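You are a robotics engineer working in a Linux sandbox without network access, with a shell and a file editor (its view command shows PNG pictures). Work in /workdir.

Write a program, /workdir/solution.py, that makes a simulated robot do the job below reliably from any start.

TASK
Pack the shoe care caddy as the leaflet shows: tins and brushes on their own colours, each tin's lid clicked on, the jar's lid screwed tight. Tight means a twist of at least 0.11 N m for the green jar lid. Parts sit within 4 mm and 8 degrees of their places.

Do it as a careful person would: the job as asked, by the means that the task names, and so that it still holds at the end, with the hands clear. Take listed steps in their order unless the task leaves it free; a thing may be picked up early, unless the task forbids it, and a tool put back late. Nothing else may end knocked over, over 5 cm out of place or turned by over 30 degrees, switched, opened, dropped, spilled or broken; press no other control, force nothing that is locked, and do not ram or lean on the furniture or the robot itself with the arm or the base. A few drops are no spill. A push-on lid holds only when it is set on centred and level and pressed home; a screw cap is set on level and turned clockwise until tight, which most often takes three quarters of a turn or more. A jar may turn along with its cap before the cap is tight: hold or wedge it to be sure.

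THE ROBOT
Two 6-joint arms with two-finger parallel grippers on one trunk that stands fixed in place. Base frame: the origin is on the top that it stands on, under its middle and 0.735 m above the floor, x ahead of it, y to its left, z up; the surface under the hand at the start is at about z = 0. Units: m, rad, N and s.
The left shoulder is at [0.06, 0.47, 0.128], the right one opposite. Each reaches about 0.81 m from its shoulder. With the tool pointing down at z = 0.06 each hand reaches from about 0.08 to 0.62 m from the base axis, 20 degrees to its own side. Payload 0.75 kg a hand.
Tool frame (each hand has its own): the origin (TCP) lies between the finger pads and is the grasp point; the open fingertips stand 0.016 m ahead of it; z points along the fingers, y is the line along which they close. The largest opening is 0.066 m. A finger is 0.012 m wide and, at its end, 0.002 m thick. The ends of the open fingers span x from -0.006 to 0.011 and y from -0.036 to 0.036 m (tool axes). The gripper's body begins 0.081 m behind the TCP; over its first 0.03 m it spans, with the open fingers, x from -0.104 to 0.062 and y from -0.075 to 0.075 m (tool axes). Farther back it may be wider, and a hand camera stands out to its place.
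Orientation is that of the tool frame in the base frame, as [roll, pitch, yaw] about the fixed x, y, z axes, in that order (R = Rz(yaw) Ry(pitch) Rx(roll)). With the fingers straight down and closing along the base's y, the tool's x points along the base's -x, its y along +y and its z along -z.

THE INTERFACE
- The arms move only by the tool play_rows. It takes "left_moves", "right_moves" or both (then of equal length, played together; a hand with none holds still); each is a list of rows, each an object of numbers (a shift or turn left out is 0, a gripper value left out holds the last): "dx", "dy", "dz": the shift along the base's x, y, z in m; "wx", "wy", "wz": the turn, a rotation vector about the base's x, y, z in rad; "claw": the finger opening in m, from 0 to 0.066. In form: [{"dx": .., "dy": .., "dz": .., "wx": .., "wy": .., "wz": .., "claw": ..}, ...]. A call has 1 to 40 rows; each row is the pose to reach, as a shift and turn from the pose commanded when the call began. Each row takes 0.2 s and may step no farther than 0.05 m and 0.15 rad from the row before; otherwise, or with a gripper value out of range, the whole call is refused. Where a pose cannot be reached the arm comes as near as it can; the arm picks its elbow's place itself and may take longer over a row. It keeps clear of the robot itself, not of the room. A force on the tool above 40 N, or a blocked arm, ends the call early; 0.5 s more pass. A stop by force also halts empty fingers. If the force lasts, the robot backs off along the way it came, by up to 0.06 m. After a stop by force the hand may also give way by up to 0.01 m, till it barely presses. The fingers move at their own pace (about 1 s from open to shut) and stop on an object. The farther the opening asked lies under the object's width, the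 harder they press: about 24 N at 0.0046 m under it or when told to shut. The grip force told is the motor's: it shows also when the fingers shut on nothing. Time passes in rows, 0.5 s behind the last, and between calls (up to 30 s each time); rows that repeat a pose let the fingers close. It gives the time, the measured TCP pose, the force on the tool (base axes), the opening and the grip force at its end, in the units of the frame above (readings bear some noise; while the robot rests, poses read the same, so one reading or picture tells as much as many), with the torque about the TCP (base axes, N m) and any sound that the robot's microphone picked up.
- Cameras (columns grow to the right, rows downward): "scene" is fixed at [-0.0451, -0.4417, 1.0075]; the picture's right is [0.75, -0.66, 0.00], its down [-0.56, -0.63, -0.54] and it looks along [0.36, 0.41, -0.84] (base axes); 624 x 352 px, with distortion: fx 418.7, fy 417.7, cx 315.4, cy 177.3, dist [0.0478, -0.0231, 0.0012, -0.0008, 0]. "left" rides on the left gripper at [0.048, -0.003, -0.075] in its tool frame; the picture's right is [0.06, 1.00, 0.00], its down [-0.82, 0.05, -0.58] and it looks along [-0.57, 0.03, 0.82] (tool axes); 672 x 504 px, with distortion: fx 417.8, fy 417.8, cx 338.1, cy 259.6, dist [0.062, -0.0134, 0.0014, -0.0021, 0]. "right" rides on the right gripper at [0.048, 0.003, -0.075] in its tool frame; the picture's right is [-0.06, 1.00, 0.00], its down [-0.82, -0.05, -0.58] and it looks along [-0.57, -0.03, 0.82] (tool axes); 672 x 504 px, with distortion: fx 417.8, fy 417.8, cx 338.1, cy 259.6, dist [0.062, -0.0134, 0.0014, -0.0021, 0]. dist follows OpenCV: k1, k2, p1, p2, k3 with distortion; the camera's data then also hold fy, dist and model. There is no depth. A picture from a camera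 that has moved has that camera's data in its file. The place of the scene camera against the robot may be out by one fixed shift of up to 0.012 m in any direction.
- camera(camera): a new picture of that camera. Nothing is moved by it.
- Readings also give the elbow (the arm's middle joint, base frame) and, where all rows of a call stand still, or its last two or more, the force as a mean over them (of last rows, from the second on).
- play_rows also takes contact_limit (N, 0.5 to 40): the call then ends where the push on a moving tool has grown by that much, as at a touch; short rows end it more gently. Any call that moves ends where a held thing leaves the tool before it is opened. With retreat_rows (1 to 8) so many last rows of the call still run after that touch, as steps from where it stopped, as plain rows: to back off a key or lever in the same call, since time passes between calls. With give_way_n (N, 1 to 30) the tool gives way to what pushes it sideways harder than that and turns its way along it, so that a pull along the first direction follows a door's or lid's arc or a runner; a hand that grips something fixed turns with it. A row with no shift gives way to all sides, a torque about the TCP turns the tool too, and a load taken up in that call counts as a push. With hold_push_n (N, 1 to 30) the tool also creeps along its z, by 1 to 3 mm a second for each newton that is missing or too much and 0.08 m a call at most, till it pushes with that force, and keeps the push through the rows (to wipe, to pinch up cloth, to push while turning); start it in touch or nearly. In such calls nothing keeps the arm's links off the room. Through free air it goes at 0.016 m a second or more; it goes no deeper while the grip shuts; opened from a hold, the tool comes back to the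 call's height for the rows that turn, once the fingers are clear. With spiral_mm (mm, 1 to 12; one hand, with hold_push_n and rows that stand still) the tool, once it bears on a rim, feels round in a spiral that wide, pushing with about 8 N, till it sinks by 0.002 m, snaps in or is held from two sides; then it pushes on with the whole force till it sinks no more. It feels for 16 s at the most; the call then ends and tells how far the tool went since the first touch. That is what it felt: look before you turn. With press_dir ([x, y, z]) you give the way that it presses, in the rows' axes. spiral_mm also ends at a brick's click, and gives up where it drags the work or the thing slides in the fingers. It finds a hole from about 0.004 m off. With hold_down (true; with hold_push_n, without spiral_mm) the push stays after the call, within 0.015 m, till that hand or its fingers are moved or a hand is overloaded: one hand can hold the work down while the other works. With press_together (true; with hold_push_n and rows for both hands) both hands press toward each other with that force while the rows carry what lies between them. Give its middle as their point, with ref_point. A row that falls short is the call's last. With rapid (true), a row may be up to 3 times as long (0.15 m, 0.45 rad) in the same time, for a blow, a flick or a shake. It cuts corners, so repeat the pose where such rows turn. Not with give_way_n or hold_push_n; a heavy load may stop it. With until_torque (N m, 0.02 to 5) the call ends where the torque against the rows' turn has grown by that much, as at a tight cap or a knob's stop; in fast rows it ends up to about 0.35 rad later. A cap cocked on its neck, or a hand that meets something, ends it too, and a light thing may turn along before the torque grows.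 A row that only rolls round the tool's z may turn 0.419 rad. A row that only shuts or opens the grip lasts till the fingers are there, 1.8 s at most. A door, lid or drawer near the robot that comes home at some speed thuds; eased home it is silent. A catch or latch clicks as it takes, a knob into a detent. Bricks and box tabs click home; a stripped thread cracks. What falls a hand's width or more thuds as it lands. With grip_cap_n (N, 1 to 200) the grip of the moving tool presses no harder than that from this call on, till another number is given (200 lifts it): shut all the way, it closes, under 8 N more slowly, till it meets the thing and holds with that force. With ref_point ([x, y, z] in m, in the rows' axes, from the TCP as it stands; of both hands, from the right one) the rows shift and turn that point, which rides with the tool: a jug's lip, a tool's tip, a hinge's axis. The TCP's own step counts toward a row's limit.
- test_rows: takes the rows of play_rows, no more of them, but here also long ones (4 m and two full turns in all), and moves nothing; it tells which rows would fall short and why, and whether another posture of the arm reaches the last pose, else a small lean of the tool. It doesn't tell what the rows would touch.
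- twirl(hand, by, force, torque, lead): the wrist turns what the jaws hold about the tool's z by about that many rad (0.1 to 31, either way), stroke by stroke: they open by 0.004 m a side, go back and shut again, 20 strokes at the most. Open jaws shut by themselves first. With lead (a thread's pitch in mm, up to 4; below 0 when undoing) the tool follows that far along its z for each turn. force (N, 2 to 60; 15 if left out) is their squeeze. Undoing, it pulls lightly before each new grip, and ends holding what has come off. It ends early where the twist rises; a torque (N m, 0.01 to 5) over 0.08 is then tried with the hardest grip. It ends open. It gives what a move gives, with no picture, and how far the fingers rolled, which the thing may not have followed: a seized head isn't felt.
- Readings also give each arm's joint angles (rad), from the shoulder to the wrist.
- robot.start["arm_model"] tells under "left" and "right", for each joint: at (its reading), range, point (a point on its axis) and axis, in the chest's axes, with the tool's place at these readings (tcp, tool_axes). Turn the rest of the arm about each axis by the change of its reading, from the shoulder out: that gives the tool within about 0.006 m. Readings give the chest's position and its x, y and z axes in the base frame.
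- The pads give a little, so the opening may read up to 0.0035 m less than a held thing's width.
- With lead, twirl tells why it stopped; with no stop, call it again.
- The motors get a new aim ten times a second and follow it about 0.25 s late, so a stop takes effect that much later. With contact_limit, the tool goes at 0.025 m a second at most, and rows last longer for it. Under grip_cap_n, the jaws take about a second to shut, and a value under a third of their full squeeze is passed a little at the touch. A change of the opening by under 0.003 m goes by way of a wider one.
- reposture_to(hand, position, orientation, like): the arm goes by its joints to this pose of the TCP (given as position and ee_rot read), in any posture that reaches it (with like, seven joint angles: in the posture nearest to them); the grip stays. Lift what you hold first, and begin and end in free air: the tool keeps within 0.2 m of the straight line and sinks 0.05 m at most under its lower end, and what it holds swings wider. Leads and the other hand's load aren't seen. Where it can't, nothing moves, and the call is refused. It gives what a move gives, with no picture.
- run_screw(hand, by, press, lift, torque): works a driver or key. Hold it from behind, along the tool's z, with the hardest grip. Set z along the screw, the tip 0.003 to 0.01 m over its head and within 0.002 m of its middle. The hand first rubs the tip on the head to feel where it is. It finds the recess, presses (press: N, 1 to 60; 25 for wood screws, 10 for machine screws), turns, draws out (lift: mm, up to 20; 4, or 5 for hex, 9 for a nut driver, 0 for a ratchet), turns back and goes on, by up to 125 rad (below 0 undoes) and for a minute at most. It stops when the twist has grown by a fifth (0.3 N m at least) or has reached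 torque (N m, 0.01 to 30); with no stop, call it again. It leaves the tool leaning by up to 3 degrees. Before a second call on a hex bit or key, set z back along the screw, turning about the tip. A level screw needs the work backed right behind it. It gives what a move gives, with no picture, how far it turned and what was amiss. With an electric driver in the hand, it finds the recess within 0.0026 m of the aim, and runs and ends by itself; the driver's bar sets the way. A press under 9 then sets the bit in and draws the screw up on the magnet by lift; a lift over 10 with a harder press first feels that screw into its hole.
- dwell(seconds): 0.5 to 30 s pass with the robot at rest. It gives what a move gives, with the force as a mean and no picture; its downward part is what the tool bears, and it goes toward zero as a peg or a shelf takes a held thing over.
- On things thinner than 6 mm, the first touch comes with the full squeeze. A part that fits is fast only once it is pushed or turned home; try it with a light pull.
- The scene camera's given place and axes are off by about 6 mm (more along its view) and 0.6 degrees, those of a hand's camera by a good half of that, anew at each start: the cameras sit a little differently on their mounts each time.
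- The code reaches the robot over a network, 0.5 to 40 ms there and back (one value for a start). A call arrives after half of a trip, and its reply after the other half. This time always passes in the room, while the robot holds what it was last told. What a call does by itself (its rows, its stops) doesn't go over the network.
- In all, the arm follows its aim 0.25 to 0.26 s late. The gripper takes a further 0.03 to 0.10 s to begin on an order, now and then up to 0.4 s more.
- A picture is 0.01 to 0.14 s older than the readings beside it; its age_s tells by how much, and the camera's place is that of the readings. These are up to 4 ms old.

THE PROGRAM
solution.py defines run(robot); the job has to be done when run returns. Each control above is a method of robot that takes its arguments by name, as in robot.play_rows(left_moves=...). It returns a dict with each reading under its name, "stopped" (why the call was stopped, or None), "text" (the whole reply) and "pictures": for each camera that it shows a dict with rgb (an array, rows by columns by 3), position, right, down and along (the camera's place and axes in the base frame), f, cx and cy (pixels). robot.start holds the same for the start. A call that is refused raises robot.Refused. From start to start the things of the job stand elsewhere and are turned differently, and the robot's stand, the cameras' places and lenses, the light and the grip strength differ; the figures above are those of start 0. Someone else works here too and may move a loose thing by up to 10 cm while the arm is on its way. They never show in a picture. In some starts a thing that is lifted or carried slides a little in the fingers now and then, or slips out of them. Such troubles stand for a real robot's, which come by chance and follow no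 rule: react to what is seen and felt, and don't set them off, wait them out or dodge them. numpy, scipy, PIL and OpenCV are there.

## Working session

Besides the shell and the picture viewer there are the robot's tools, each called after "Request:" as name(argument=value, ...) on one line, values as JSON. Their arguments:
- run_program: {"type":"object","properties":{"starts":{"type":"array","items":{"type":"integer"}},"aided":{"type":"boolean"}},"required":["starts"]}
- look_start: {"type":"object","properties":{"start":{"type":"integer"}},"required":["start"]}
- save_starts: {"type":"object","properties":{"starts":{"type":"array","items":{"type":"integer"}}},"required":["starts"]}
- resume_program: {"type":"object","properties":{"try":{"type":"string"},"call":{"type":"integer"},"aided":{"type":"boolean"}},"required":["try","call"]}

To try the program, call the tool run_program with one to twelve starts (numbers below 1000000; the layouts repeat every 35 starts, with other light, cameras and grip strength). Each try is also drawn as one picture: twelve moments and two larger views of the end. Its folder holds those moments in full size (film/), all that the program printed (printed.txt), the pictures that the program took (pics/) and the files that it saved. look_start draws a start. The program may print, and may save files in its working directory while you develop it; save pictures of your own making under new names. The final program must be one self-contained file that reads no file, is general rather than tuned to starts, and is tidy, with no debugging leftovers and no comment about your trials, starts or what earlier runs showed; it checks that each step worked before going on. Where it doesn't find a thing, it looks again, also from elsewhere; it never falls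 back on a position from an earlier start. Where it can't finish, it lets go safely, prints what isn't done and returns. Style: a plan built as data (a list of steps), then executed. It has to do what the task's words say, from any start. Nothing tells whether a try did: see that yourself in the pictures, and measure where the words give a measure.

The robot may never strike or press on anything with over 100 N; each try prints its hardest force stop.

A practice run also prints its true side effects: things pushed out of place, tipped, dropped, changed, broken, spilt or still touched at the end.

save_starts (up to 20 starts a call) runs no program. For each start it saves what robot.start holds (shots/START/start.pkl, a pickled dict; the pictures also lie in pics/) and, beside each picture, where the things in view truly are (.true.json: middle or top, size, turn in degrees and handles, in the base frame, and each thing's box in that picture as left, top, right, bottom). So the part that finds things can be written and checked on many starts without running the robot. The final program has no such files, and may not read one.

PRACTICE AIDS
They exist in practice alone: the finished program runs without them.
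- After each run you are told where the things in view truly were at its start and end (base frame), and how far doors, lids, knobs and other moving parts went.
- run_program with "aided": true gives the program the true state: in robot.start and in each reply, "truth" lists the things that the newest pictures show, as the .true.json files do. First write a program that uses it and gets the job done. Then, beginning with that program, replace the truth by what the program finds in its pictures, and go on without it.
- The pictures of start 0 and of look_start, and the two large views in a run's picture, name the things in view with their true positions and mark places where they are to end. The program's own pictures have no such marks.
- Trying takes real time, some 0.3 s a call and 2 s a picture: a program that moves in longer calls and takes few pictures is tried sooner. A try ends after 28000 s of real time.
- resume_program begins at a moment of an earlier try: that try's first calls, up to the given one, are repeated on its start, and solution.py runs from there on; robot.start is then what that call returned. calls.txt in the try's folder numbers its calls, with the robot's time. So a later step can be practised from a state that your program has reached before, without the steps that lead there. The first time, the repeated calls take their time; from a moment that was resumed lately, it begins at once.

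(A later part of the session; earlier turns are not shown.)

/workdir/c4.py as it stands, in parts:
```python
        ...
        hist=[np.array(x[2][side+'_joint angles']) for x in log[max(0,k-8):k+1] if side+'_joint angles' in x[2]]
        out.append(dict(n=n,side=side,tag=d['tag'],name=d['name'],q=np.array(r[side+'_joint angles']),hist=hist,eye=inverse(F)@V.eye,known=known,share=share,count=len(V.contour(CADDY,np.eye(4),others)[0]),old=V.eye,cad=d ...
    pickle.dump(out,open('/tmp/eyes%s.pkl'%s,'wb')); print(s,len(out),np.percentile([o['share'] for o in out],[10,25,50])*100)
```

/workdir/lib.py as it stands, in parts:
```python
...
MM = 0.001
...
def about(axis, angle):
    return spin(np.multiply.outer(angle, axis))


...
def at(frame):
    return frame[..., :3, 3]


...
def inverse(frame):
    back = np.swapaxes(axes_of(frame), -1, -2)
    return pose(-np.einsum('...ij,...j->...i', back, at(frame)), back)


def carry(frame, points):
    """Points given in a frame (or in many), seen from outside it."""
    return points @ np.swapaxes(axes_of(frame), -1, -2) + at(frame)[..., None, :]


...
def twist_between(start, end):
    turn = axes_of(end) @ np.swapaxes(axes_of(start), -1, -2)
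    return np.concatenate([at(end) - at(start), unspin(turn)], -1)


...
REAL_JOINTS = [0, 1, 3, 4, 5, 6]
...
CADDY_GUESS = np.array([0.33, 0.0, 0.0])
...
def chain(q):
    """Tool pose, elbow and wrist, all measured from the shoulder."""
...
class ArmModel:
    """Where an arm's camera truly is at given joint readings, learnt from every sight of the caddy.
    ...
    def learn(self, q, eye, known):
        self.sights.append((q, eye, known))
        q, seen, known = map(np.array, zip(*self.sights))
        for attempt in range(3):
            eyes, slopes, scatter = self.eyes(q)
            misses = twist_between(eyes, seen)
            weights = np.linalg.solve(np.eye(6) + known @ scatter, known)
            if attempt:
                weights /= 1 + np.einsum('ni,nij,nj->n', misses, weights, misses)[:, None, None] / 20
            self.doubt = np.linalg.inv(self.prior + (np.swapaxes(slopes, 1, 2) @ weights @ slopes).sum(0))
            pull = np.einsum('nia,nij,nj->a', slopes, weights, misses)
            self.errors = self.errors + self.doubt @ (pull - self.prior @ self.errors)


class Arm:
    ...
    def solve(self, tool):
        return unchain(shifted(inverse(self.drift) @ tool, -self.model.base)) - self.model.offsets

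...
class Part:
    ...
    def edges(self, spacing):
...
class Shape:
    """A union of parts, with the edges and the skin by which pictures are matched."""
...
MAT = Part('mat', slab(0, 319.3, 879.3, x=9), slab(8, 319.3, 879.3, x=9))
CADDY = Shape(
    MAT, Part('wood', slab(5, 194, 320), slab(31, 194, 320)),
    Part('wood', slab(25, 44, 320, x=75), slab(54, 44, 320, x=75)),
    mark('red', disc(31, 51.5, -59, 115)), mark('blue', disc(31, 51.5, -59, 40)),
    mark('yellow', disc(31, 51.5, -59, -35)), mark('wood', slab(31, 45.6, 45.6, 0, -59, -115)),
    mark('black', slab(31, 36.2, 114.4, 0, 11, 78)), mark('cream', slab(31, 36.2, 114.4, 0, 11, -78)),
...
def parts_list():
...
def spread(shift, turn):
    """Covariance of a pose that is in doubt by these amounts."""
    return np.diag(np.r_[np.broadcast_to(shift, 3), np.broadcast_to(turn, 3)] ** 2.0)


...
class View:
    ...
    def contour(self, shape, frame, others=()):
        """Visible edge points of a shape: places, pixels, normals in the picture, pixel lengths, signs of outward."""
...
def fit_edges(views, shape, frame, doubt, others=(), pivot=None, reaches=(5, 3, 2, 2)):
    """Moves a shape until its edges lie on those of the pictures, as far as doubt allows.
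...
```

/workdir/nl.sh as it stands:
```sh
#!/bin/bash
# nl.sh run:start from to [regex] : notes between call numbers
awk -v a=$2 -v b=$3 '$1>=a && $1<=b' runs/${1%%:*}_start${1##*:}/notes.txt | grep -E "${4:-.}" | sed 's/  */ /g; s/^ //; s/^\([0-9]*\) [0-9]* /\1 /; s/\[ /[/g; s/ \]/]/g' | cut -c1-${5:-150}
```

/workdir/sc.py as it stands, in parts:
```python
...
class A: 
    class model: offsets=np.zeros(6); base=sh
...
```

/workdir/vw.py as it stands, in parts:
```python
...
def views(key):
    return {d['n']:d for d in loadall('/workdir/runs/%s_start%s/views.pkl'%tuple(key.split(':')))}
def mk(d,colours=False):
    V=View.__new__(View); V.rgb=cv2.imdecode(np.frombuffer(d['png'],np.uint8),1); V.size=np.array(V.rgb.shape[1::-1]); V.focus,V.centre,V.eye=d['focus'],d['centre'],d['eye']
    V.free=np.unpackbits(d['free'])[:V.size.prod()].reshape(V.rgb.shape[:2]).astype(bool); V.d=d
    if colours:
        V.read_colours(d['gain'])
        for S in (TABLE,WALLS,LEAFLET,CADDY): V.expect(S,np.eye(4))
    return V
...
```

```bash
cd /workdir && sed -i "s/q=np.array(r\[side+'_joint angles'\])/q=hist[-1]/; s/force=r\[side+'_ft_force'\]/force=log[k][2].get(side+'_ft_force')/" c4.py && export OMP_NUM_THREADS=1; (python3 c4.py 56 36 61 35 & python3 c4.py 40 47 64 51; wait)
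```

```text
56 260 [81.1 87.5 91.8]
36 62 [68.8 82.8 88.5]
61 186 [69.7 85.4 93.1]
35 194 [79.2 85.7 92.4]
40 183 [79.  88.  94.5]
47 142 [61.9 87.2 92.4]
64 218 [82.9 89.5 94.5]
51 176 [72.3 88.7 94.1]
```

```bash
cd /workdir && cat > c5.py <<'E'
from vw import *
import data
from scipy.optimize import least_squares
C=data.load(0); A0={A.side:A for A in C.arms}
def joints(q):
    q=np.asarray(q); R0=about(Z,q[...,0]); R1=R0@about(Y,q[...,1]); F=R1@about(Y,q[...,2]-np.pi/2); H1=F@about(X,q[...,3]); H2=H1@about(Y,q[...,4]); H=H2@about(X,q[...,5])
    tool,elbow,wrist=chain(q)
    ax=[R0[...,2],R0[...,1],R1[...,1],F[...,0],H1[...,1],H[...,0]]; pt=[0*wrist,0*wrist,elbow,wrist,wrist,wrist]
    return np.stack(ax,-2),np.stack(pt,-2),tool,elbow,wrist
def torques(q,com=(-0.01,0,-0.1)):
    ax,pt,tool,elbow,wrist=joints(q); c=carry(tool,np.array([com]))[...,0,:]
    g=-9.81*Z; t=(np.cross(c[...,None,:]-pt,1.0*g)*ax).sum(-1)
    t[...,:3]+=(np.cross(((elbow+wrist)/2)[...,None,:]-pt,.8*g)*ax).sum(-1)[...,:3]
    t[...,:2]+=(np.cross((elbow/2)[...,None,:]-pt,.8*g)*ax).sum(-1)[...,:2]
    return t
def load(s,side):
    O=[o for o in pickle.load(open('/tmp/eyes%s.pkl'%s,'rb')) if o['side']==side and o['share']>.8 and o['count']>40]
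    A=A0[side]; q=np.array([o['q'][REAL_JOINTS]*A.mirror for o in O]); return O,A,q,np.array([o['eye'] for o in O]),np.array([o['known'] for o in O])
if __name__=='__main__':
  for s in sys.argv[1:]:
    for side in ('left','right'):
        O,A,q,eye,known=load(s,side)
        if len(O)<10: continue
        M=ArmModel(A.shoulder-CADDY_GUESS,A.model.first_mount); M.sights=list(zip(q,eye,known))[:-1]
        M.learn(q[-1],eye[-1],known[-1]); M.sights.pop(); M.learn(q[-1],eye[-1],known[-1])
        eyes,slopes,sc=M.eyes(q); miss=twist_between(eyes,eye); T=torques(q+M.offsets)
        print(s,side,len(O),M.errors*1e3)
        last=None
        for o,qq,J,m,K,t in zip(O,q,slopes[...,:6],miss,known,T):
            if last is not None and np.abs(qq-last).max()<.1: continue
            last=qq; H=J.T@K@J+np.eye(6)/.01**2; dq=np.linalg.solve(H,J.T@K@m)
            print(o['n'],o['tag'][:4],o['name'][:10].ljust(10),'q',(qq*100).round().astype(int),'t',(t*100).round().astype(int)[1:],'dq',(dq*1e3).round().astype(int),'sd',(np.sqrt(np.diag(np.linalg.inv(H)))*1e3).round().astype(int))
E
python3 c5.py 56
```

```text
56 left 124 [  3.7   3.8  -3.   -4.4   5.8 -11.5 -29.3 -38.6  -0.2  -6.7   3.1   3.6   6.    0.8  -0.4]
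2 held jar        q [-132   35  166  -11   89   31] t [753 405  10  32   0] dq [ 4 -1  1 -2  7  5] sd [3 7 8 6 8 6]
4 held jar        q [-134   39  171   -9   77   31] t [760 390   7  34   0] dq [ 4 -1  1  1  6  2] sd [3 6 8 7 7 7]
5 refi jar        q [-132   30  169   -8   88   32] t [727 412   8  35   0] dq [ 4  3  0 -1  1  4] sd [2 5 8 5 4 4]
64 refi second dau q [-136   26  162   30  123  -72] t [700 403 -31   8   2] dq [ 2  7 -5  0  6  6] sd [1 1 2 1 2 1]
65 refi second dau q [-97 -18 238 -39  56  74] t [396 379  19  38   0] dq [ 1  3 -2  4 -3 -6] sd [1 1 1 3 2 3]
67 held second dau q [-112   72  103  101  172  124] t [908 382 -76 -24   0] dq [ 3 -1 -3 -7 -5 11] sd [1 4 6 3 5 5]
107 held black brus q [-82  23 171 -12  90  85] t [694 419  15  34   1] dq [-1  2 -6 -4  1  3] sd [1 1 1 1 1 1]
109 held black brus q [-82  26 182 -13  74  87] t [690 399  14  37   2] dq [ 1  1 -3 -3  1  1] sd [1 0 1 1 1 1]
111 held black brus q [-79  25 185 -24  70  98] t [684 396  19  36   1] dq [ 2  1 -3 -4  3  0] sd [1 1 1 1 2 2]
113 refi black brus q [-77  15 186 -24  79  99] t [639 414  22  36   1] dq [ 1  1 -4 -5 -1  3] sd [0 1 1 1 1 1]
114 refi black brus q [-94  32 157  18 113  58] t [739 411  -9  19   2] dq [ 1  2 -6 -4  4  6] sd [0 0 1 1 1 1]
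119 held black brus q [-92  38 160  14 102  61] t [762 400  -5  21   2] dq [ 1  1 -2 -2  3  2] sd [1 1 2 3 3 3]
133 held black brus q [-95  34 169  25  92  50] t [736 395 -12  24   3] dq [ 0  0  2 -1 -3  1] sd [1 1 2 1 2 2]
146 held black brus q [-98  32 176  37  84  39] t [719 393 -18  26   4] dq [ 0 -1  1  0 -1 -2] sd [1 1 2 2 2 3]
152 refi black brus q [-103   21  180   43   86   33] t [673 408 -23  28   4] dq [-1 -2  3  1  1 -3] sd [1 0 1 1 2 2]
153 refi black brus q [-91  33 154  12 117  63] t [744 411  -4  17   1] dq [ 0 -3  4 -3 -2  2] sd [0 1 1 1 1 1]
161 refi red tin    q [ -24   89   70    3  158 -224] t [988 402 -10 -10   0] dq [-6  1  0 -1  2  8] sd [6 4 8 7 5 2]
163 held red tin    q [-93  21 184   2 107 274] t [622 358   2  -7   0] dq [ 0 -1  2 -4 -1  1] sd [2 2 2 3 3 2]
167 held red tin    q [-96  17 195   9  89 267] t [593 356  -2   4   0] dq [ 0  0  1  0 -1 -2] sd [2 1 2 3 3 3]
171 refi blue tin   q [-26  33 162   3 121  59] t [722 387   3   5   0] dq [ 1  0  0 -1  0 -1] sd [8 9 7 8 9 8]
172 held blue tin   q [-102   40  148   -2  125  162] t [765 391  11  -1   0] dq [-3 -1 -1  4  2 -1] sd [1 2 4 2 4 1]
175 held blue tin   q [-108   42  153   10  118  152] t [766 383   1   1   0] dq [-3  0 -1  7  5  1] sd [1 3 4 2 5 3]
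185 refi blue tin   q [-140  -26  238    1  102   -7] t [320 363  -1  10   0] dq [5 7 1 3 2 2] sd [4 7 7 5 8 8]
186 held blue tin   q [-103   42  150    3  124 -155] t [771 386 -11  -2   0] dq [  1   6 -12  -5  13   3] sd [1 1 2 2 2 2]
189 held blue tin   q [-102   44  155    2  113 -154] t [772 377 -10   1   0] dq [  3   4 -11  -9  16   7] sd [1 1 2 3 3 3]
190 refi blue tin   q [-102   39  147    2  126 -154] t [763 397 -11   2   0] dq [ -1   6 -11  -3  15   2] sd [1 1 2 1 2 1]
191 refi yellow tin q [ 25  -2 211 -22 114 214] t [466 345  25 -15   0] dq [ -4  -5   6 -22  -2   8] sd [1 2 2 1 1 1]
192 held yellow tin q [-109   63  114    0  138  285] t [881 394   4 -11   0] dq [-2 -2  1  2 -4 -2] sd [1 2 3 2 3 1]
195 held yellow tin q [-111   62  122    3  126  282] t [875 392   1  -5   0] dq [-1  1 -4  6  2 -1] sd [1 2 3 2 3 2]
198 held yellow tin q [-112   59  130    6  115  280] t [859 391  -2   0   0] dq [-1  2 -6  6  6 -3] sd [1 2 3 2 4 2]
199 refi yellow tin q [-112   53  125    5  126  281] t [844 403  -1   0   0] dq [-4 -4  6  7 -6 -4] sd [1 2 3 2 3 1]
201 held red lid    q [-94  23 177   3 115 142] t [649 374   7   0   0] dq [-6 -7  8  5 -7 -6] sd [1 2 2 2 3 2]
203 held red lid    q [-93  25 183   0 105 144] t [651 362   8   2   0] dq [-3 -6  5  4 -5 -6] sd [1 2 3 2 4 2]
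204 refi red lid    q [-93  19 175   1 119 144] t [637 386   9   2   0] dq [ -7  -9   9   7 -10  -9] sd [1 2 3 2 3 1]
208 held blue lid   q [-104   26  174    8   90  -28] t [699 405  -7  31   0] dq [-2  2 -1  1  0 -3] sd [1 1 2 3 2 3]
210 held blue lid   q [-106   28  179   11   79  -32] t [703 395  -9  35   0] dq [ 1  0 -1 -2  6  0] sd [1 1 1 3 1 3]
217 held yellow lid q [-111   67  105    3  146  281] t [899 393   1 -14   0] dq [-3 -3  2  3 -3 -2] sd [1 2 3 2 3 1]
218 held yellow lid q [-110   63  116    2  133  282] t [882 393   2  -8   0] dq [ 0 -2  1  2 -1 -1] sd [1 2 3 2 3 1]
223 refi jar        q [-134   29  172   -8   86   29] t [719 406   7  34   0] dq [3 1 1 0 3 2] sd [2 7 8 4 7 5]
224 held jar        q [-113   75   89  -11  125   48] t [982 443  15  31   0] dq [ 2  2  0 -1 -2  3] sd [1 4 8 2 4 1]
228 held jar        q [-113   74   99  -11  114   48] t [976 441  14  34   0] dq [-2  0  2 -1 -5  1] sd [1 1 2 2 2 1]
240 held jar        q [-138   58  130   -4   97   23] t [896 429   5  37   0] dq [4 0 1 0 4 3] sd [2 6 8 6 8 6]
252 held jar lid    q [-111   74   85  -13  132 -266] t [958 426   9  14   0] dq [-7  0 -2 10  3 -2] sd [1 3 6 2 5 1]
254 held jar lid    q [-111   70   95  -14  122 -264] t [947 428   9  17   0] dq [-5  5 -9  9  8 -2] sd [1 4 6 2 5 1]
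56 right 59 [ 12.4  -3.3   0.9 -34.5  57.  -18.9 -18.6 -41.1  -0.6   0.5   0.6  -5.2  -1.7   1.4  -0.3]
6 refi first daub q [ -61  -15  241   40  120 -245] t [309 283 -31 -43   0] dq [ 4  0 -8 -7  2  8] sd [2 2 4 2 3 2]
9 held first daub q [ 112   82   88  -58   44 -238] t [1045  485   25   60    0] dq [ -6   3   7  15 -14  -7] sd [1 2 4 5 3 5]
10 held first daub q [ 112   83   96  -69   37 -225] t [1042  479   25   54    0] dq [ -6   6  -2  18 -10 -13] sd [1 2 3 6 3 5]
12 refi first daub q [ 114   64  122  -88   34 -204] t [961 471  27  40   0] dq [-2  2 -1 11 -2 -7] sd [1 1 2 5 1 4]
14 held second dau q [138  77  85   5 152  62] t [957 415   4   3   0] dq [-3  1 -2  6  2 -3] sd [2 4 7 4 5 3]
15 held second dau q [138  73 100   4 136  62] t [941 416   5   8   0] dq [-3  0 -3  5  4 -2] sd [2 4 6 4 6 3]
17 refi second dau q [138  70  90   4 147  62] t [938 421   5  10   0] dq [-3  2 -5  5  2 -4] sd [2 3 5 3 4 3]
20 held second dau q [126  73  91   5 148 -28] t [945 417  -5   6   0] dq [-1 -1 -3  1  3  1] sd [2 4 6 4 6 2]
23 held second dau q [127  73  98   3 137 -27] t [945 417  -2   9   0] dq [ 1  1  0 -3  0  1] sd [2 3 6 5 6 3]
28 held second dau q [125  68 109   7 125 -26] t [926 420  -6  16   0] dq [ 3 -2  1 -6 -1  2] sd [2 3 6 5 6 3]
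63 refi second dau q [125  59 112   9 125 -11] t [895 431  -6  22   0] dq [-2 -1 -1  4  2 -4] sd [1 1 2 3 2 2]
71 refi horn       q [  72  -22  233  -94   56 -170] t [388 401  36   9   0] dq [-1  4 -2 -2 -1 -1] sd [5 3 4 6 7 7]
72 held horn       q [ 117   86   60  -71  134 -191] t [1007  432   59   21    0] dq [ -8   8 -15  26   6 -15] sd [1 3 6 3 4 3]
75 held horn       q [ 118   81   77  -73  123 -182] t [995 437  59  18   0] dq [-6  0 -4 14  0 -8] sd [1 3 6 3 4 3]
77 refi horn       q [ 123   74   89  -77  122 -174] t [965 433  61  12   0] dq [-3  3 -7  7  5 -4] sd [1 2 3 1 2 2]
79 held eraser     q [ 82  76  74  21 143 -72] t [972 432 -23  21   0] dq [-2 -1  5  0 -1  0] sd [1 1 3 1 2 1]
80 held eraser     q [ 81  72  88  24 131 -75] t [959 436 -26  23   0] dq [ 0 -1  0 -1  0  0] sd [0 1 2 1 2 1]
84 held eraser     q [ 78  62 108  35 111 -83] t [921 443 -34  31   0] dq [-1  0  1 -1  0 -1] sd [1 1 2 1 2 1]
88 refi eraser     q [ 74  56 119  38 107 -88] t [889 440 -36  29   0] dq [-1  1  0 -2  0 -2] sd [1 1 1 1 1 1]
89 refi stick      q [  9  20 167   5 121 -97] t [656 400  -9   6   0] dq [ 0  2 -1 -3  2  2] sd [4 8 6 4 8 6]
90 held stick      q [ 80  73  72   1 168 162] t [932 404  12  -5  -1] dq [-2  0  1  2  1  1] sd [2 4 7 3 5 3]
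91 held stick      q [ 80  65  93   4 150 161] t [906 412  10   0   0] dq [ 0 -3  6 -1 -2  3] sd [1 3 5 3 4 3]
97 held stick      q [ 76  65 106  12 136 157] t [901 410   2   1   0] dq [ 0  4 -4 -4  1  1] sd [1 2 4 3 4 4]
99 refi stick      q [ 75  61  97  12 147 158] t [892 415   2   3   0] dq [ 1 -3  6 -2 -5  1] sd [2 3 5 3 4 4]
101 refi black brus q [ 87   9 195   3 106 -49] t [562 376  -4   8   0] dq [ 0  1 -2  1  0 -1] sd [1 1 2 2 2 3]
155 held beige brus q [ 97  67 103   1 140 -57] t [919 415  -3   6   0] dq [ 1  0  1  2 -1  0] sd [1 2 3 2 3 2]
157 held beige brus q [ 98  66 112  -3 128 -54] t [910 414   1  11  -1] dq [ 3  1 -3  1  5  2] sd [1 2 3 3 3 2]
160 refi beige brus q [ 98  64 102  -2 142 -54] t [911 420   0   9   0] dq [ 0  2 -3  3  2  0] sd [1 1 2 1 2 1]
221 refi yellow lid q [ 111   66  100    7  146 -152] t [907 407 -13  -3   0] dq [ 5 -4  4 -3 -4  4] sd [2 3 6 3 5 2]
244 refi jar        q [129   7 203  13  74 -30] t [559 390  -8  32   0] dq [ -2  17 -14   7  -5  -8] sd [2 4 4 4 2 4]
257 refi jar lid    q [ 103   39  139    4  136 -275] t [753 390  -4 -14   0] dq [ 12   3  -3 -11   2  12] sd [1 3 4 2 4 2]
258 refi jar lid    q [101  37 141   7 131 274] t [746 394   0  -9   0] dq [ 11   5  -3 -11   1  10] sd [1 1 1 1 1 1]
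259 refi jar lid    q [ 104   36  139    2  132 -274] t [748 397  -3  -8   0] dq [ 11   3  -2 -11   1   9] sd [2 3 4 2 4 2]
260 refi jar lid    q [102  40 137   5 135 146] t [772 402   8  -2   0] dq [ 4  5 -7 -1  3  3] sd [1 2 4 1 3 2]
```

```bash
cd /workdir && cat > c6.py <<'E'
from c5 import *
def feats(q,kinds,hist=None):
    T=torques(q); cols=[]
    for k in kinds:
        if k=='sag': cols+=[(j,(T[:,j]-T[:,j].mean())/s,p) for j,s,p in ((1,3,.02),(2,1,.02),(3,.4,.02),(4,.4,.02))]
        if k=='lash': cols+=[(j,np.tanh(T[:,j]/.05),.01) for j in (3,4)]+[(5,np.tanh(T[:,5]/.01),.01)]
        if k=='gain': cols+=[(j,q[:,j]-q[:,j].mean(),.01) for j in range(6)]
        if k=='ecc': cols+=[(j,f(q[:,j]),.01) for j in range(6) for f in (np.sin,np.cos)]
        if k=='ecc6': cols+=[(j,f(q[:,j]),.01) for j in (5,) for f in (np.sin,np.cos)]
        if k=='way': cols+=[(j,hist[:,j],.005) for j in range(6)]
    return cols
tot={}
for s in sys.argv[1:]:
    for side in ('left','right'):
        O,A,q,eye,known=load(s,side)
        if len(O)<25: continue
        M=ArmModel(A.shoulder-CADDY_GUESS,A.model.first_mount); M.sights=list(zip(q,eye,known))[:-1]
        M.learn(q[-1],eye[-1],known[-1]); M.sights.pop(); M.learn(q[-1],eye[-1],known[-1])
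        eyes,slopes,sc=M.eyes(q); miss=twist_between(eyes,eye)
        way=[]
        for o in O:
            h=np.array(o['hist'])[:,REAL_JOINTS]*A.mirror; d=np.diff(h,axis=0); w=np.zeros(6)
            for r in d: w=np.where(np.abs(r)>.002,np.sign(r),w)
            way.append(w)
        way=np.array(way)
        grp=[0]
        for a,b in zip(q,q[1:]): grp.append(grp[-1]+(np.abs(a-b).max()>.35))
        grp=np.array(grp); cnt=np.bincount(grp)[grp]
        W=np.linalg.solve(np.eye(6)+known@sc,known)
        res=[]
        for kinds in ((),('sag',),('lash',),('sag','lash'),('gain',),('ecc',),('ecc6',),('way',),('sag','lash','ecc'),('sag','lash','gain'),('sag','lash','ecc','way')):
            cols=feats(q+M.offsets,kinds,way)
            J=np.concatenate([slopes]+[(slopes[:,:,j]*f[:,None])[...,None] for j,f,p in cols],2)
            P=block_diag(M.prior,np.diag([p**-2 for *_,p in cols])) if cols else M.prior
            pull0=np.r_[M.prior@M.errors,np.zeros(len(cols))]
            chi=[]
            for g in range(grp.max()+1):
                tr=grp!=g; w=W[tr]/cnt[tr,None,None]**.7
                x=np.linalg.solve(P+(np.swapaxes(J[tr],1,2)@w@J[tr]).sum(0),np.einsum('nia,nij,nj->a',J[tr],w,miss[tr])-pull0)
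                r=miss[~tr]-J[~tr]@x; chi.append(np.median(np.einsum('ni,nij,nj->n',r,W[~tr],r)))
            res.append(np.median(chi)); tot.setdefault(kinds,[]).append(np.median(chi))
        print(s,side,len(O),grp.max()+1,np.array(res))
for k,v in tot.items(): print(k,np.exp(np.mean(np.log(v))).round(1))
E
python3 c6.py 56 36 61 35 40 47 64 51
```

```text
56 left 124 20 [26.9 28.5 27.6 26.9 28.1 24.6 26.6 28.1 25.9 26.8 26. ]
56 right 59 17 [19.5 25.4 22.9 19.6 25.6 23.9 19.  21.2 19.  20.5 21.3]
36 right 29 6 [20.6 26.2 21.1 29.4 27.4 25.5 20.6 22.2 33.6 34.4 42.2]
61 left 62 14 [6.3 5.8 5.7 5.9 6.  6.1 6.6 6.2 7.8 6.2 7.5]
61 right 61 20 [8.8 7.6 9.2 7.5 8.7 8.6 8.4 7.2 6.9 7.8 7.3]
35 left 107 21 [7.5 6.3 7.9 6.8 6.9 6.9 7.7 7.7 8.1 7.6 8.6]
35 right 48 16 [ 6.5  7.5  7.7  7.8  7.6  7.7  7.5  6.7  9.3  7.7 10.1]
40 left 75 19 [6.1 6.3 6.6 6.2 6.1 5.7 6.  6.6 5.8 5.8 6. ]
40 right 60 17 [12.7 15.2 15.9 17.1 14.9 17.5 12.8 16.9 21.6 19.2 21.5]
47 left 49 9 [16.8 18.6 18.3 18.8 19.6 14.6 19.1 15.6 18.  17.7 19.4]
47 right 57 20 [7.1 7.9 7.7 8.3 6.9 7.5 7.4 7.2 7.8 7.7 7.6]
64 left 98 22 [6.6 7.3 6.9 7.9 7.5 7.6 7.7 7.1 8.1 8.1 9. ]
64 right 76 18 [6.3 6.7 6.7 6.3 6.4 6.7 6.3 6.2 7.1 6.8 7. ]
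51 left 72 17 [5.3 5.4 5.4 5.4 5.2 5.1 5.2 5.4 5.5 5.8 5.8]
51 right 71 17 [13.5 15.3 14.8 15.2 11.7 13.4 10.9 10.8 16.  13.9 16.4]
() 9.9
('sag',) 10.5
('lash',) 10.6
('sag', 'lash') 10.6
('gain',) 10.5
('ecc',) 10.3
('ecc6',) 10.0
('way',) 10.0
('sag', 'lash', 'ecc') 11.3
('sag', 'lash', 'gain') 10.9
('sag', 'lash', 'ecc', 'way') 11.8
```

```bash
cd /workdir && cat > c7.py <<'E'
from vw import *
by={t.name:t for t in parts_list()}
BOX=Shape(*CADDY.parts[1:],spacing=5*MM); BOX.edges=BOX.edges[BOX.edges[:,2]>7.9*MM]; FLAT=Shape(MAT,spacing=5*MM)
for s in sys.argv[1:]:
    D=views('021:'+s); E={o['n']:o for o in pickle.load(open('/tmp/eyes%s.pkl'%s,'rb'))}
    good=[]; last=None
    for n,o in E.items():
        if o['share']<.7 or o['count']<90 or (last is not None and np.abs(o['q']-last).max()<.15): continue
        last=o['q']; d=D[n]; V=mk(d); V.eye=o['eye']; others=[(by[a].shape,F) for a,F in d['others']]+[(by[d['name']].shape,d['frame'])]
        F,known,share=fit_edges([V],BOX,np.eye(4),spread(3*MM,.02),others,at(V.eye),(8,5,3,2,2))
        sd=np.sqrt(np.diag(np.linalg.inv(known+np.linalg.inv(spread(3*MM,.02)))))
        if share<.8 or sd[3:].max()>.004: continue
        V.eye=inverse(F)@V.eye; m=len(V.contour(FLAT,np.eye(4),others+[(BOX,np.eye(4))])[0])
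        if m<20: continue
        F,kn,sh=fit_edges([V],FLAT,np.eye(4),spread([3*MM,3*MM,.01*MM],[1e-4,1e-4,1e-4]),others+[(BOX,np.eye(4))],np.zeros(3),(12,8,5,3,2,2))
        p=V.contour(FLAT,np.eye(4),others+[(BOX,np.eye(4))])[0]
        print(s,n,o['side'],d['name'],'box %.2f'%share,'mat %.2f'%sh,m,at(F)[:2]*1e3,np.sqrt(np.diag(np.linalg.inv(kn[:2,:2]+np.eye(2)/.003**2)))*1e3,'edges',(p.min(0)[:2]*1e3).round(),(p.max(0)[:2]*1e3).round())
E
OMP_NUM_THREADS=1 python3 c7.py 56 35 36
```

```text
56 6 right first dauber box 0.88 mat 0.87 216 [-0.2  0.3] [0.1 0.2] edges [-151. -440.] [101. 440.]
56 17 right second dauber box 0.99 mat 1.00 38 [-0.2 -0. ] [0.1 3. ] edges [-151.  -72.] [-151.   17.]
56 63 right second dauber box 0.94 mat 1.00 23 [-0.4 -0.4] [0.1 0.9] edges [-151.  -12.] [-18. 440.]
56 64 left second dauber box 0.99 mat 0.95 40 [-0.1  0. ] [0.1 3. ] edges [-151. -242.] [169.  42.]
56 65 left second dauber box 0.94 mat 0.95 216 [-0.3  1.3] [0.1 1.9] edges [-151. -440.] [ 96. 137.]
56 79 right eraser box 0.96 mat 1.00 58 [-0.4  0.7] [0.1 0.9] edges [ 21. -72.] [169. 440.]
56 81 right eraser box 0.90 mat 0.96 60 [-0.6  0.7] [0.1 1.1] edges [ 11. -72.] [169. 440.]
56 84 right eraser box 0.98 mat 0.89 57 [-0.4 -0.7] [0.1 1.2] edges [ 11. -57.] [169. 440.]
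56 107 left black brush box 0.96 mat 1.00 55 [0.3 0.8] [0.2 0.9] edges [-151. -440.] [169.  37.]
56 109 left black brush box 0.94 mat 1.00 42 [0.8 1.3] [0.3 1.1] edges [-151. -440.] [169.  17.]
56 114 left black brush box 0.97 mat 1.00 33 [0.3 0. ] [0.1 3. ] edges [ 169. -292.] [169.  72.]
56 153 left black brush box 0.98 mat 1.00 26 [-0.4 -0. ] [0.2 3. ] edges [ 169. -272.] [169.  62.]
56 191 left yellow tin box 0.82 mat 0.78 131 [-1.3  1.1] [0.2 0.1] edges [-151. -157.] [169. 440.]
56 216 left yellow lid box 0.98 mat 0.64 52 [-1.5 -0. ] [0.1 3. ] edges [-151.   32.] [169. 247.]
56 256 left jar lid box 0.97 mat 1.00 27 [-1.6  0. ] [0.1 3. ] edges [-151. -167.] [-151.   97.]
56 260 right jar lid box 0.94 mat 1.00 47 [-2.1  0. ] [0.2 3. ] edges [-151. -382.] [ 169. -112.]
35 2 left first dauber box 0.96 mat 0.82 23 [ 1.1 -0. ] [0.1 3. ] edges [169. 102.] [169. 212.]
35 17 right second dauber box 0.96 mat 0.97 29 [1.2 0. ] [0.1 3. ] edges [169. -27.] [169. 112.]
35 18 left second dauber box 0.90 mat 1.00 20 [ 0.2 -0. ] [0.1 3. ] edges [169. -22.] [169.  72.]
35 19 left second dauber box 1.00 mat 0.98 37 [1.3 3.7] [0.1 0.5] edges [-13.  52.] [169. 440.]
35 25 left second dauber box 0.99 mat 1.00 61 [0.1 2.2] [0.1 0.3] edges [-8. 42.] [169. 440.]
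35 27 left second dauber box 0.99 mat 1.00 21 [ 0.7 -0. ] [0.1 3. ] edges [169.   2.] [169. 102.]
35 66 left second dauber box 0.91 mat 0.81 31 [0.4 0. ] [0.1 3. ] edges [169.  22.] [169. 172.]
35 73 right horn box 0.92 mat 0.85 73 [-0.6  0. ] [0.1 3. ] edges [ 169. -162.] [169. 197.]
35 76 right eraser box 0.82 mat 0.74 64 [-0.1  0.2] [0.2 0.2] edges [-103. -440.] [169. 440.]
35 77 right eraser box 0.83 mat 0.89 64 [0.7 0. ] [0.1 3. ] edges [ 169. -212.] [169. 102.]
35 84 right stick box 0.87 mat 1.00 76 [ 0.3 -0.6] [0.1 0.3] edges [-151. -440.] [ 169. -117.]
35 152 left yellow tin box 0.88 mat 0.88 63 [-0.3 -0. ] [0.1 3. ] edges [-151. -117.] [-151.  242.]
35 158 left red lid box 0.99 mat 1.00 40 [-0.9 -3.5] [0.1 0.5] edges [-151.  162.] [169. 440.]
35 166 left blue lid box 0.97 mat 0.88 77 [-1.2 -0. ] [0.1 3. ] edges [-151. -317.] [-151.  117.]
35 194 right jar lid box 0.95 mat 1.00 56 [-0.6  0.5] [0.1 0.7] edges [-151. -440.] [ 169. -152.]
36 14 left first dauber box 0.84 mat 1.00 97 [-0.6 -0. ] [0.1 3. ] edges [-151. -187.] [169. 177.]
36 18 left first dauber box 0.86 mat 1.00 48 [-0.4  0. ] [0.1 3. ] edges [-151.  -82.] [169. 117.]
36 37 right second dauber box 0.95 mat 1.00 25 [0.6 0. ] [0.1 3. ] edges [169. -37.] [169.  82.]
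36 44 right horn box 0.88 mat 1.00 56 [0.7 0. ] [0.1 3. ] edges [ 169. -167.] [169. 207.]
```

```bash
cd /workdir && cat > c8.py <<'E'
from vw import *
D=views('021:56'); print([t for t in D[100]['truth'] if 'cadd' in t['name'] or 'mat' in t['name']])
for s in (35,36,37,40,42,47,51,56,61,64):
    D=views('021:%d'%s); last=None; out=[]
    for n,d in D.items():
        for t in d['truth'] or []:
            if t['name']=='shoe care caddy':
                v=(tuple(np.round(np.array(t['centre'])*1e3)),t.get('turn',t.get('yaw')))
                if v!=last: out.append('%d %s %s %s'%(n,d['name'],np.array(v[0]),v[1]))
                last=v
    print(s,out)
E
OMP_NUM_THREADS=1 python3 c8.py
```

```text
[{'name': 'shoe care caddy', 'centre': [0.358, 0.042, 0.031], 'size': [0.32, 0.194, 0.046], 'yaw': -90.0, 'tilt': 0, 'foot_top_z': [0.008, 0.054]}]
35 ['2 first dauber [358.  42.  31.] -90.0', '16 second dauber [358.  41.  31.] -90.0', '79 eraser [358.  42.  31.] -90.0', '81 eraser [358.  41.  31.] -90.0', '156 red lid [359.  41.  31.] -90.0']
36 ['7 first dauber [358.  42.  31.] -90.0', '53 eraser [357.  41.  31.] -90.0']
37 ['2 first dauber [358.  42.  31.] -90.0']
40 ['2 first dauber [358.  -8.  31.] -90.0']
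42 ['5 first dauber [358.  42.  31.] -90.0']
47 ['10 first dauber [358.  42.  31.] -90.0']
51 ['2 first dauber [358.  42.  31.] -90.0']
56 ['1 jar [358.  42.  31.] -90.0', '135 black brush [359.  42.  31.] -90.0', '148 black brush [359.  41.  31.] -90.0', '157 beige brush [359.  42.  31.] -90.0', '178 blue tin [359.  41.  31.] -90.0', '232 jar [360.  41.  31.] -90.0']
61 ['1 first dauber [358.  42.  31.] -90.0', '102 beige brush [358.  43.  31.] -90.0']
64 ['7 first dauber [308.  42.  31.] -90.0', '127 black brush [308.  41.  31.] -90.0', '135 beige brush [308.  42.  31.] -90.0', '173 blue lid [308.  41.  31.] -90.0', '181 blue lid [308.  42.  31.] -90.0', '215 jar lid [308.  41.  31.] -90.0']
```

```bash
cd /workdir && ./nl.sh 021:42 0 175 | head -40; ls runs/021_start42/pics | head -5; ls runs/021_start42/pics | wc -l; python3 - <<'E'
from vw import *
D=views('021:42')
seen=set()
for n,d in D.items():
    for t in d['truth'] or []:
        if 'jar' in t['name']:
            k=str(t)
            if k not in seen: seen.add(k); print(n,k)
E
```

```text
154 found; cpu 55.28
154 block [93.9 -284.6 8.2] err [-0.1 0.4 0.2] tilt 0/0
154 first dauber [-35.8 -353.2 8.] err [0.2 -0.2 -0.] tilt 0/0
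154 second dauber [167.2 -295.1 8.] err [0.2 -0.1 0.] tilt 0/0
154 horn [93.9 -340.5 12.3] err [-0.2 0.4 0.3] tilt 2/2
154 eraser [-161.3 -90.4 10.2] err [-0.1 -0. 0.2] tilt 90/90
154 stick [156.1 -174. 7.8] err [0.1 0. -0.2] tilt 0/0
154 black brush [-126. -251.7 8.] err [0. 0.3 0.] tilt 0/0
154 beige brush [78.1 -443.7 7.5] err [0.1 -0.1 0.3] tilt 8/7
154 jar None 
154 jar lid [238.1 277.3 -0.] err [-0.9 0.3 -0.] tilt 0/0
154 red tin [-26.3 373. 8.2] err [-0.3 0. 0.2] tilt 0/0
154 red lid [121.3 401.1 8.1] err [-0.7 0.1 0.1] tilt 0/0
154 blue tin [-155.5 330.7 6.9] err [-0.4 0.4 0.5] tilt 15/16
154 blue lid [-131.1 405.2 8.1] err [-0.1 0.2 0.1] tilt 0/0
154 yellow tin [98.8 252.9 8.1] err [-0.2 0.9 0.1] tilt 0/0
154 yellow lid [11.1 218.2 8.1] err [0.1 0.2 0.1] tilt 0/0
154 STEP place first dauber
154 LEG first dauber right 0.91 from [-35.8 -353.2 8.] z [-0. -0. -100.] to [-240. 0. 0.]
156 refit p1 first dauber cad 1.00 sh 0.62 od 2.60 move [0.3 -0.2 0. 2. -0.5 -14.2] err [0.4 -0.5 0.] tilt 0/0
158 at grip [-0.8 0.9 0.4 -1. 5.3 3.]
159 closed 14.80 13.00 33.10
162 held p2 first dauber cad 0.63 sh 0.77 od 2.11 move [-0.8 0.4 0.5 4. 9.5 0.2] err [0.3 0.1 -0.6] tilt 2/2
164 held p3 first dauber cad 0.84 sh 0.71 od 1.97 move [-0. -0. 0.1 0.4 0.4 0.2] err [0.4 0.7 0.2] tilt 1/0
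164 lower 6.00 miss [0.6 -0.1 -8.2 -8.8 -0.4 0.] tool [0.6 0.4 -2.1]
166 held p4 first dauber cad 0.80 sh 0.76 od 1.82 move [-0. -0.4 0.2 -4.4 0. 0.1] err [1.1 -0.2 0.1] tilt 0/0
166 lower -1.50 miss [-1.1 0.4 -0.1 5.1 0.3 0.] tool [-1.1 -0. -1.4]
169 refit p5 first dauber cad 0.42 sh 0.44 od 2.45 move [1.5 3.6 17.5 -18.9 22.1 11.7] err [3.7 3.4 -11.4] tilt 2/0
169 LEG first dauber left 0.02 from [-237.4 3.1 17.6] z [-2.2 -2.4 -99.9] to home
172 refit p6 first dauber cad 0.94 sh 0.37 od -1.58 move [12.3 -29.3 2.3 22.1 -120.4 44.] err [-397.3 268.9 11.6] tilt 6/0
172 TROUBLE first dauber is not where it was
172 STEP place first dauber
000_left.json
000_left.png
000_right.json
000_right.png
000_scene.json
956
1 {'name': 'shoe cream jar', 'centre': [0.191, 0.169, 0.03], 'size': [0.044, 0.044, 0.049], 'yaw': 165.0, 'tilt': 12, 'foot_top_z': [0.0, 0.059]}
1 {'name': 'green jar lid', 'centre': [0.597, 0.319, 0.007], 'size': [0.041, 0.041, 0.014], 'yaw': 18.0, 'tilt': 0, 'foot_top_z': [0.0, 0.014]}
```

View /workdir/runs/021_start42/film.png

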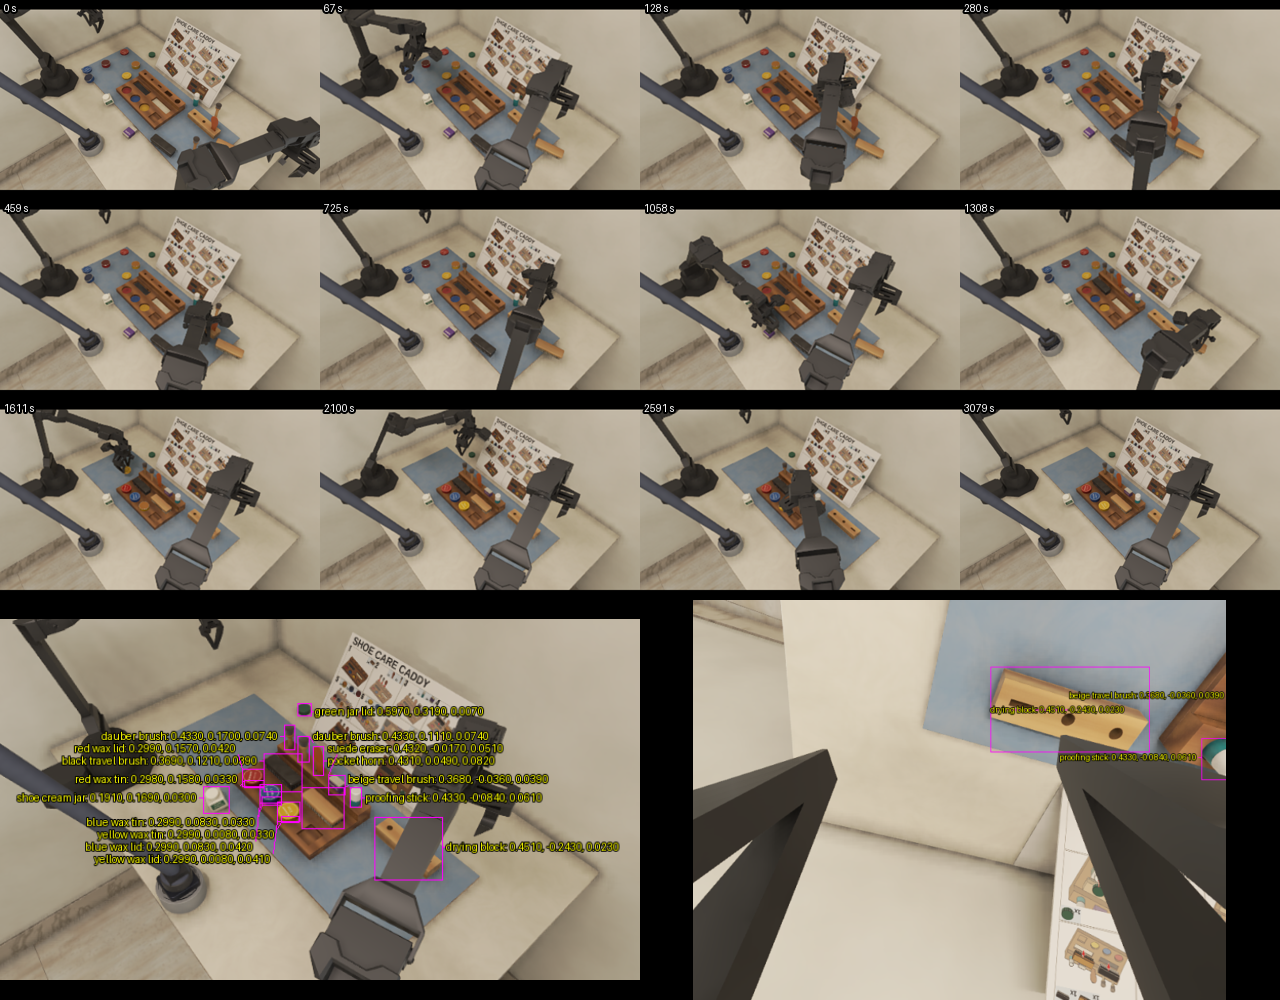

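Request:
save_starts(starts=[35,36,37,40,42,47,51,56,61,64])

```text
shots/35: start.pkl, pics/000_scene.true.json, pics/000_right.true.json, pics/000_left.true.json
shots/36: start.pkl, pics/000_scene.true.json, pics/000_right.true.json, pics/000_left.true.json
shots/37: start.pkl, pics/000_scene.true.json, pics/000_right.true.json, pics/000_left.true.json
shots/40: start.pkl, pics/000_scene.true.json, pics/000_right.true.json, pics/000_left.true.json
shots/42: start.pkl, pics/000_scene.true.json, pics/000_right.true.json, pics/000_left.true.json
shots/47: start.pkl, pics/000_scene.true.json, pics/000_right.true.json, pics/000_left.true.json
shots/51: start.pkl, pics/000_scene.true.json, pics/000_right.true.json, pics/000_left.true.json
shots/56: start.pkl, pics/000_scene.true.json, pics/000_right.true.json, pics/000_left.true.json
shots/61: start.pkl, pics/000_scene.true.json, pics/000_right.true.json, pics/000_left.true.json
shots/64: start.pkl, pics/000_scene.true.json, pics/000_right.true.json, pics/000_left.true.json
```

```bash
cd /workdir && ls runs/021_start42/pics | sed -n 5,16p; cat runs/021_start42/pics/002_*.json | head -c 900; echo; head -8 runs/021_start42/calls.txt | cut -c1-150; cat f11.py
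```

```text
000_scene.json
000_scene.png
004_left.json
004_left.png
006_left.json
006_left.png
009_left.json
009_left.png
012_left.json
012_left.png
014_left.json
014_left.png

1 3.9 s play_rows
2 9.1 s play_rows
3 9.2 s camera
4 13.0 s play_rows
5 13.1 s camera
6 18.5 s play_rows
7 18.5 s camera
8 23.7 s play_rows
from data import *
import time
for s in map(int,sys.argv[1:]):
    C=load(s); t0=time.time(); txt=''
    for A in C.arms:
        own=[V for V in C.views if V.side==A.side]; A.gain=matched_gain(own)
        for V in own:
            V.read_colours(A.gain)
            for b in C.furniture(): V.expect(*b)
    for least,count in((1.05,3),(.9,4),(.75,6)): d=C.recognise(C.views,least,count)
    for th in C.things:
        if th.frame is None: continue
        m=carry(th.frame,th.shape.middle[None])[0]; t=min([t for t in C.truth if t['name']==TN[th.name]],key=lambda t:size(m-t['c'])); e=size(m-t['c'])*1e3; tl=np.arccos(th.frame[2,2].clip(-1,1))/DEG
        if e>2.5 or abs(tl-t['tilt'])>4: txt+=' | %s e%.0f tilt %.0f/%d'%(th.name,e,tl,t['tilt'])
    print(s,'time %.0f'%(time.time()-t0),'missing',[t.name for t in C.missing()],['%.2f'%g.merit for g in d],txt,flush=True)
    pickle.dump([(t.name if 'dauber' not in t.name else 'first dauber',t.frame) for t in C.things if t.frame is not None],open('/tmp/poses%d.pkl'%s,'wb'))
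    h=C.things[3]
    if h.frame is not None:
        F=h.frame; h.frame=None
        for A in C.arms:
          for V in C.views:
            V.read_colours(V.arm.gain if hasattr(V,'arm') else [a for a in C.arms if a.side==V.side][0].gain)
        vs=facing(C.views,h.shape,F); out=[]
        for G in (F,F@pose(axes=about(Z,np.pi))):
            g=Sighting(vs,h.shape,G,spread(3*MM,.06),C.screens()); out.append('%.0f sh %.2f'%(g.frame[0,1],g.share))
        print('   horn',out)cat: 'runs/021_start42/pics/002_*.json': No such file or directory
```

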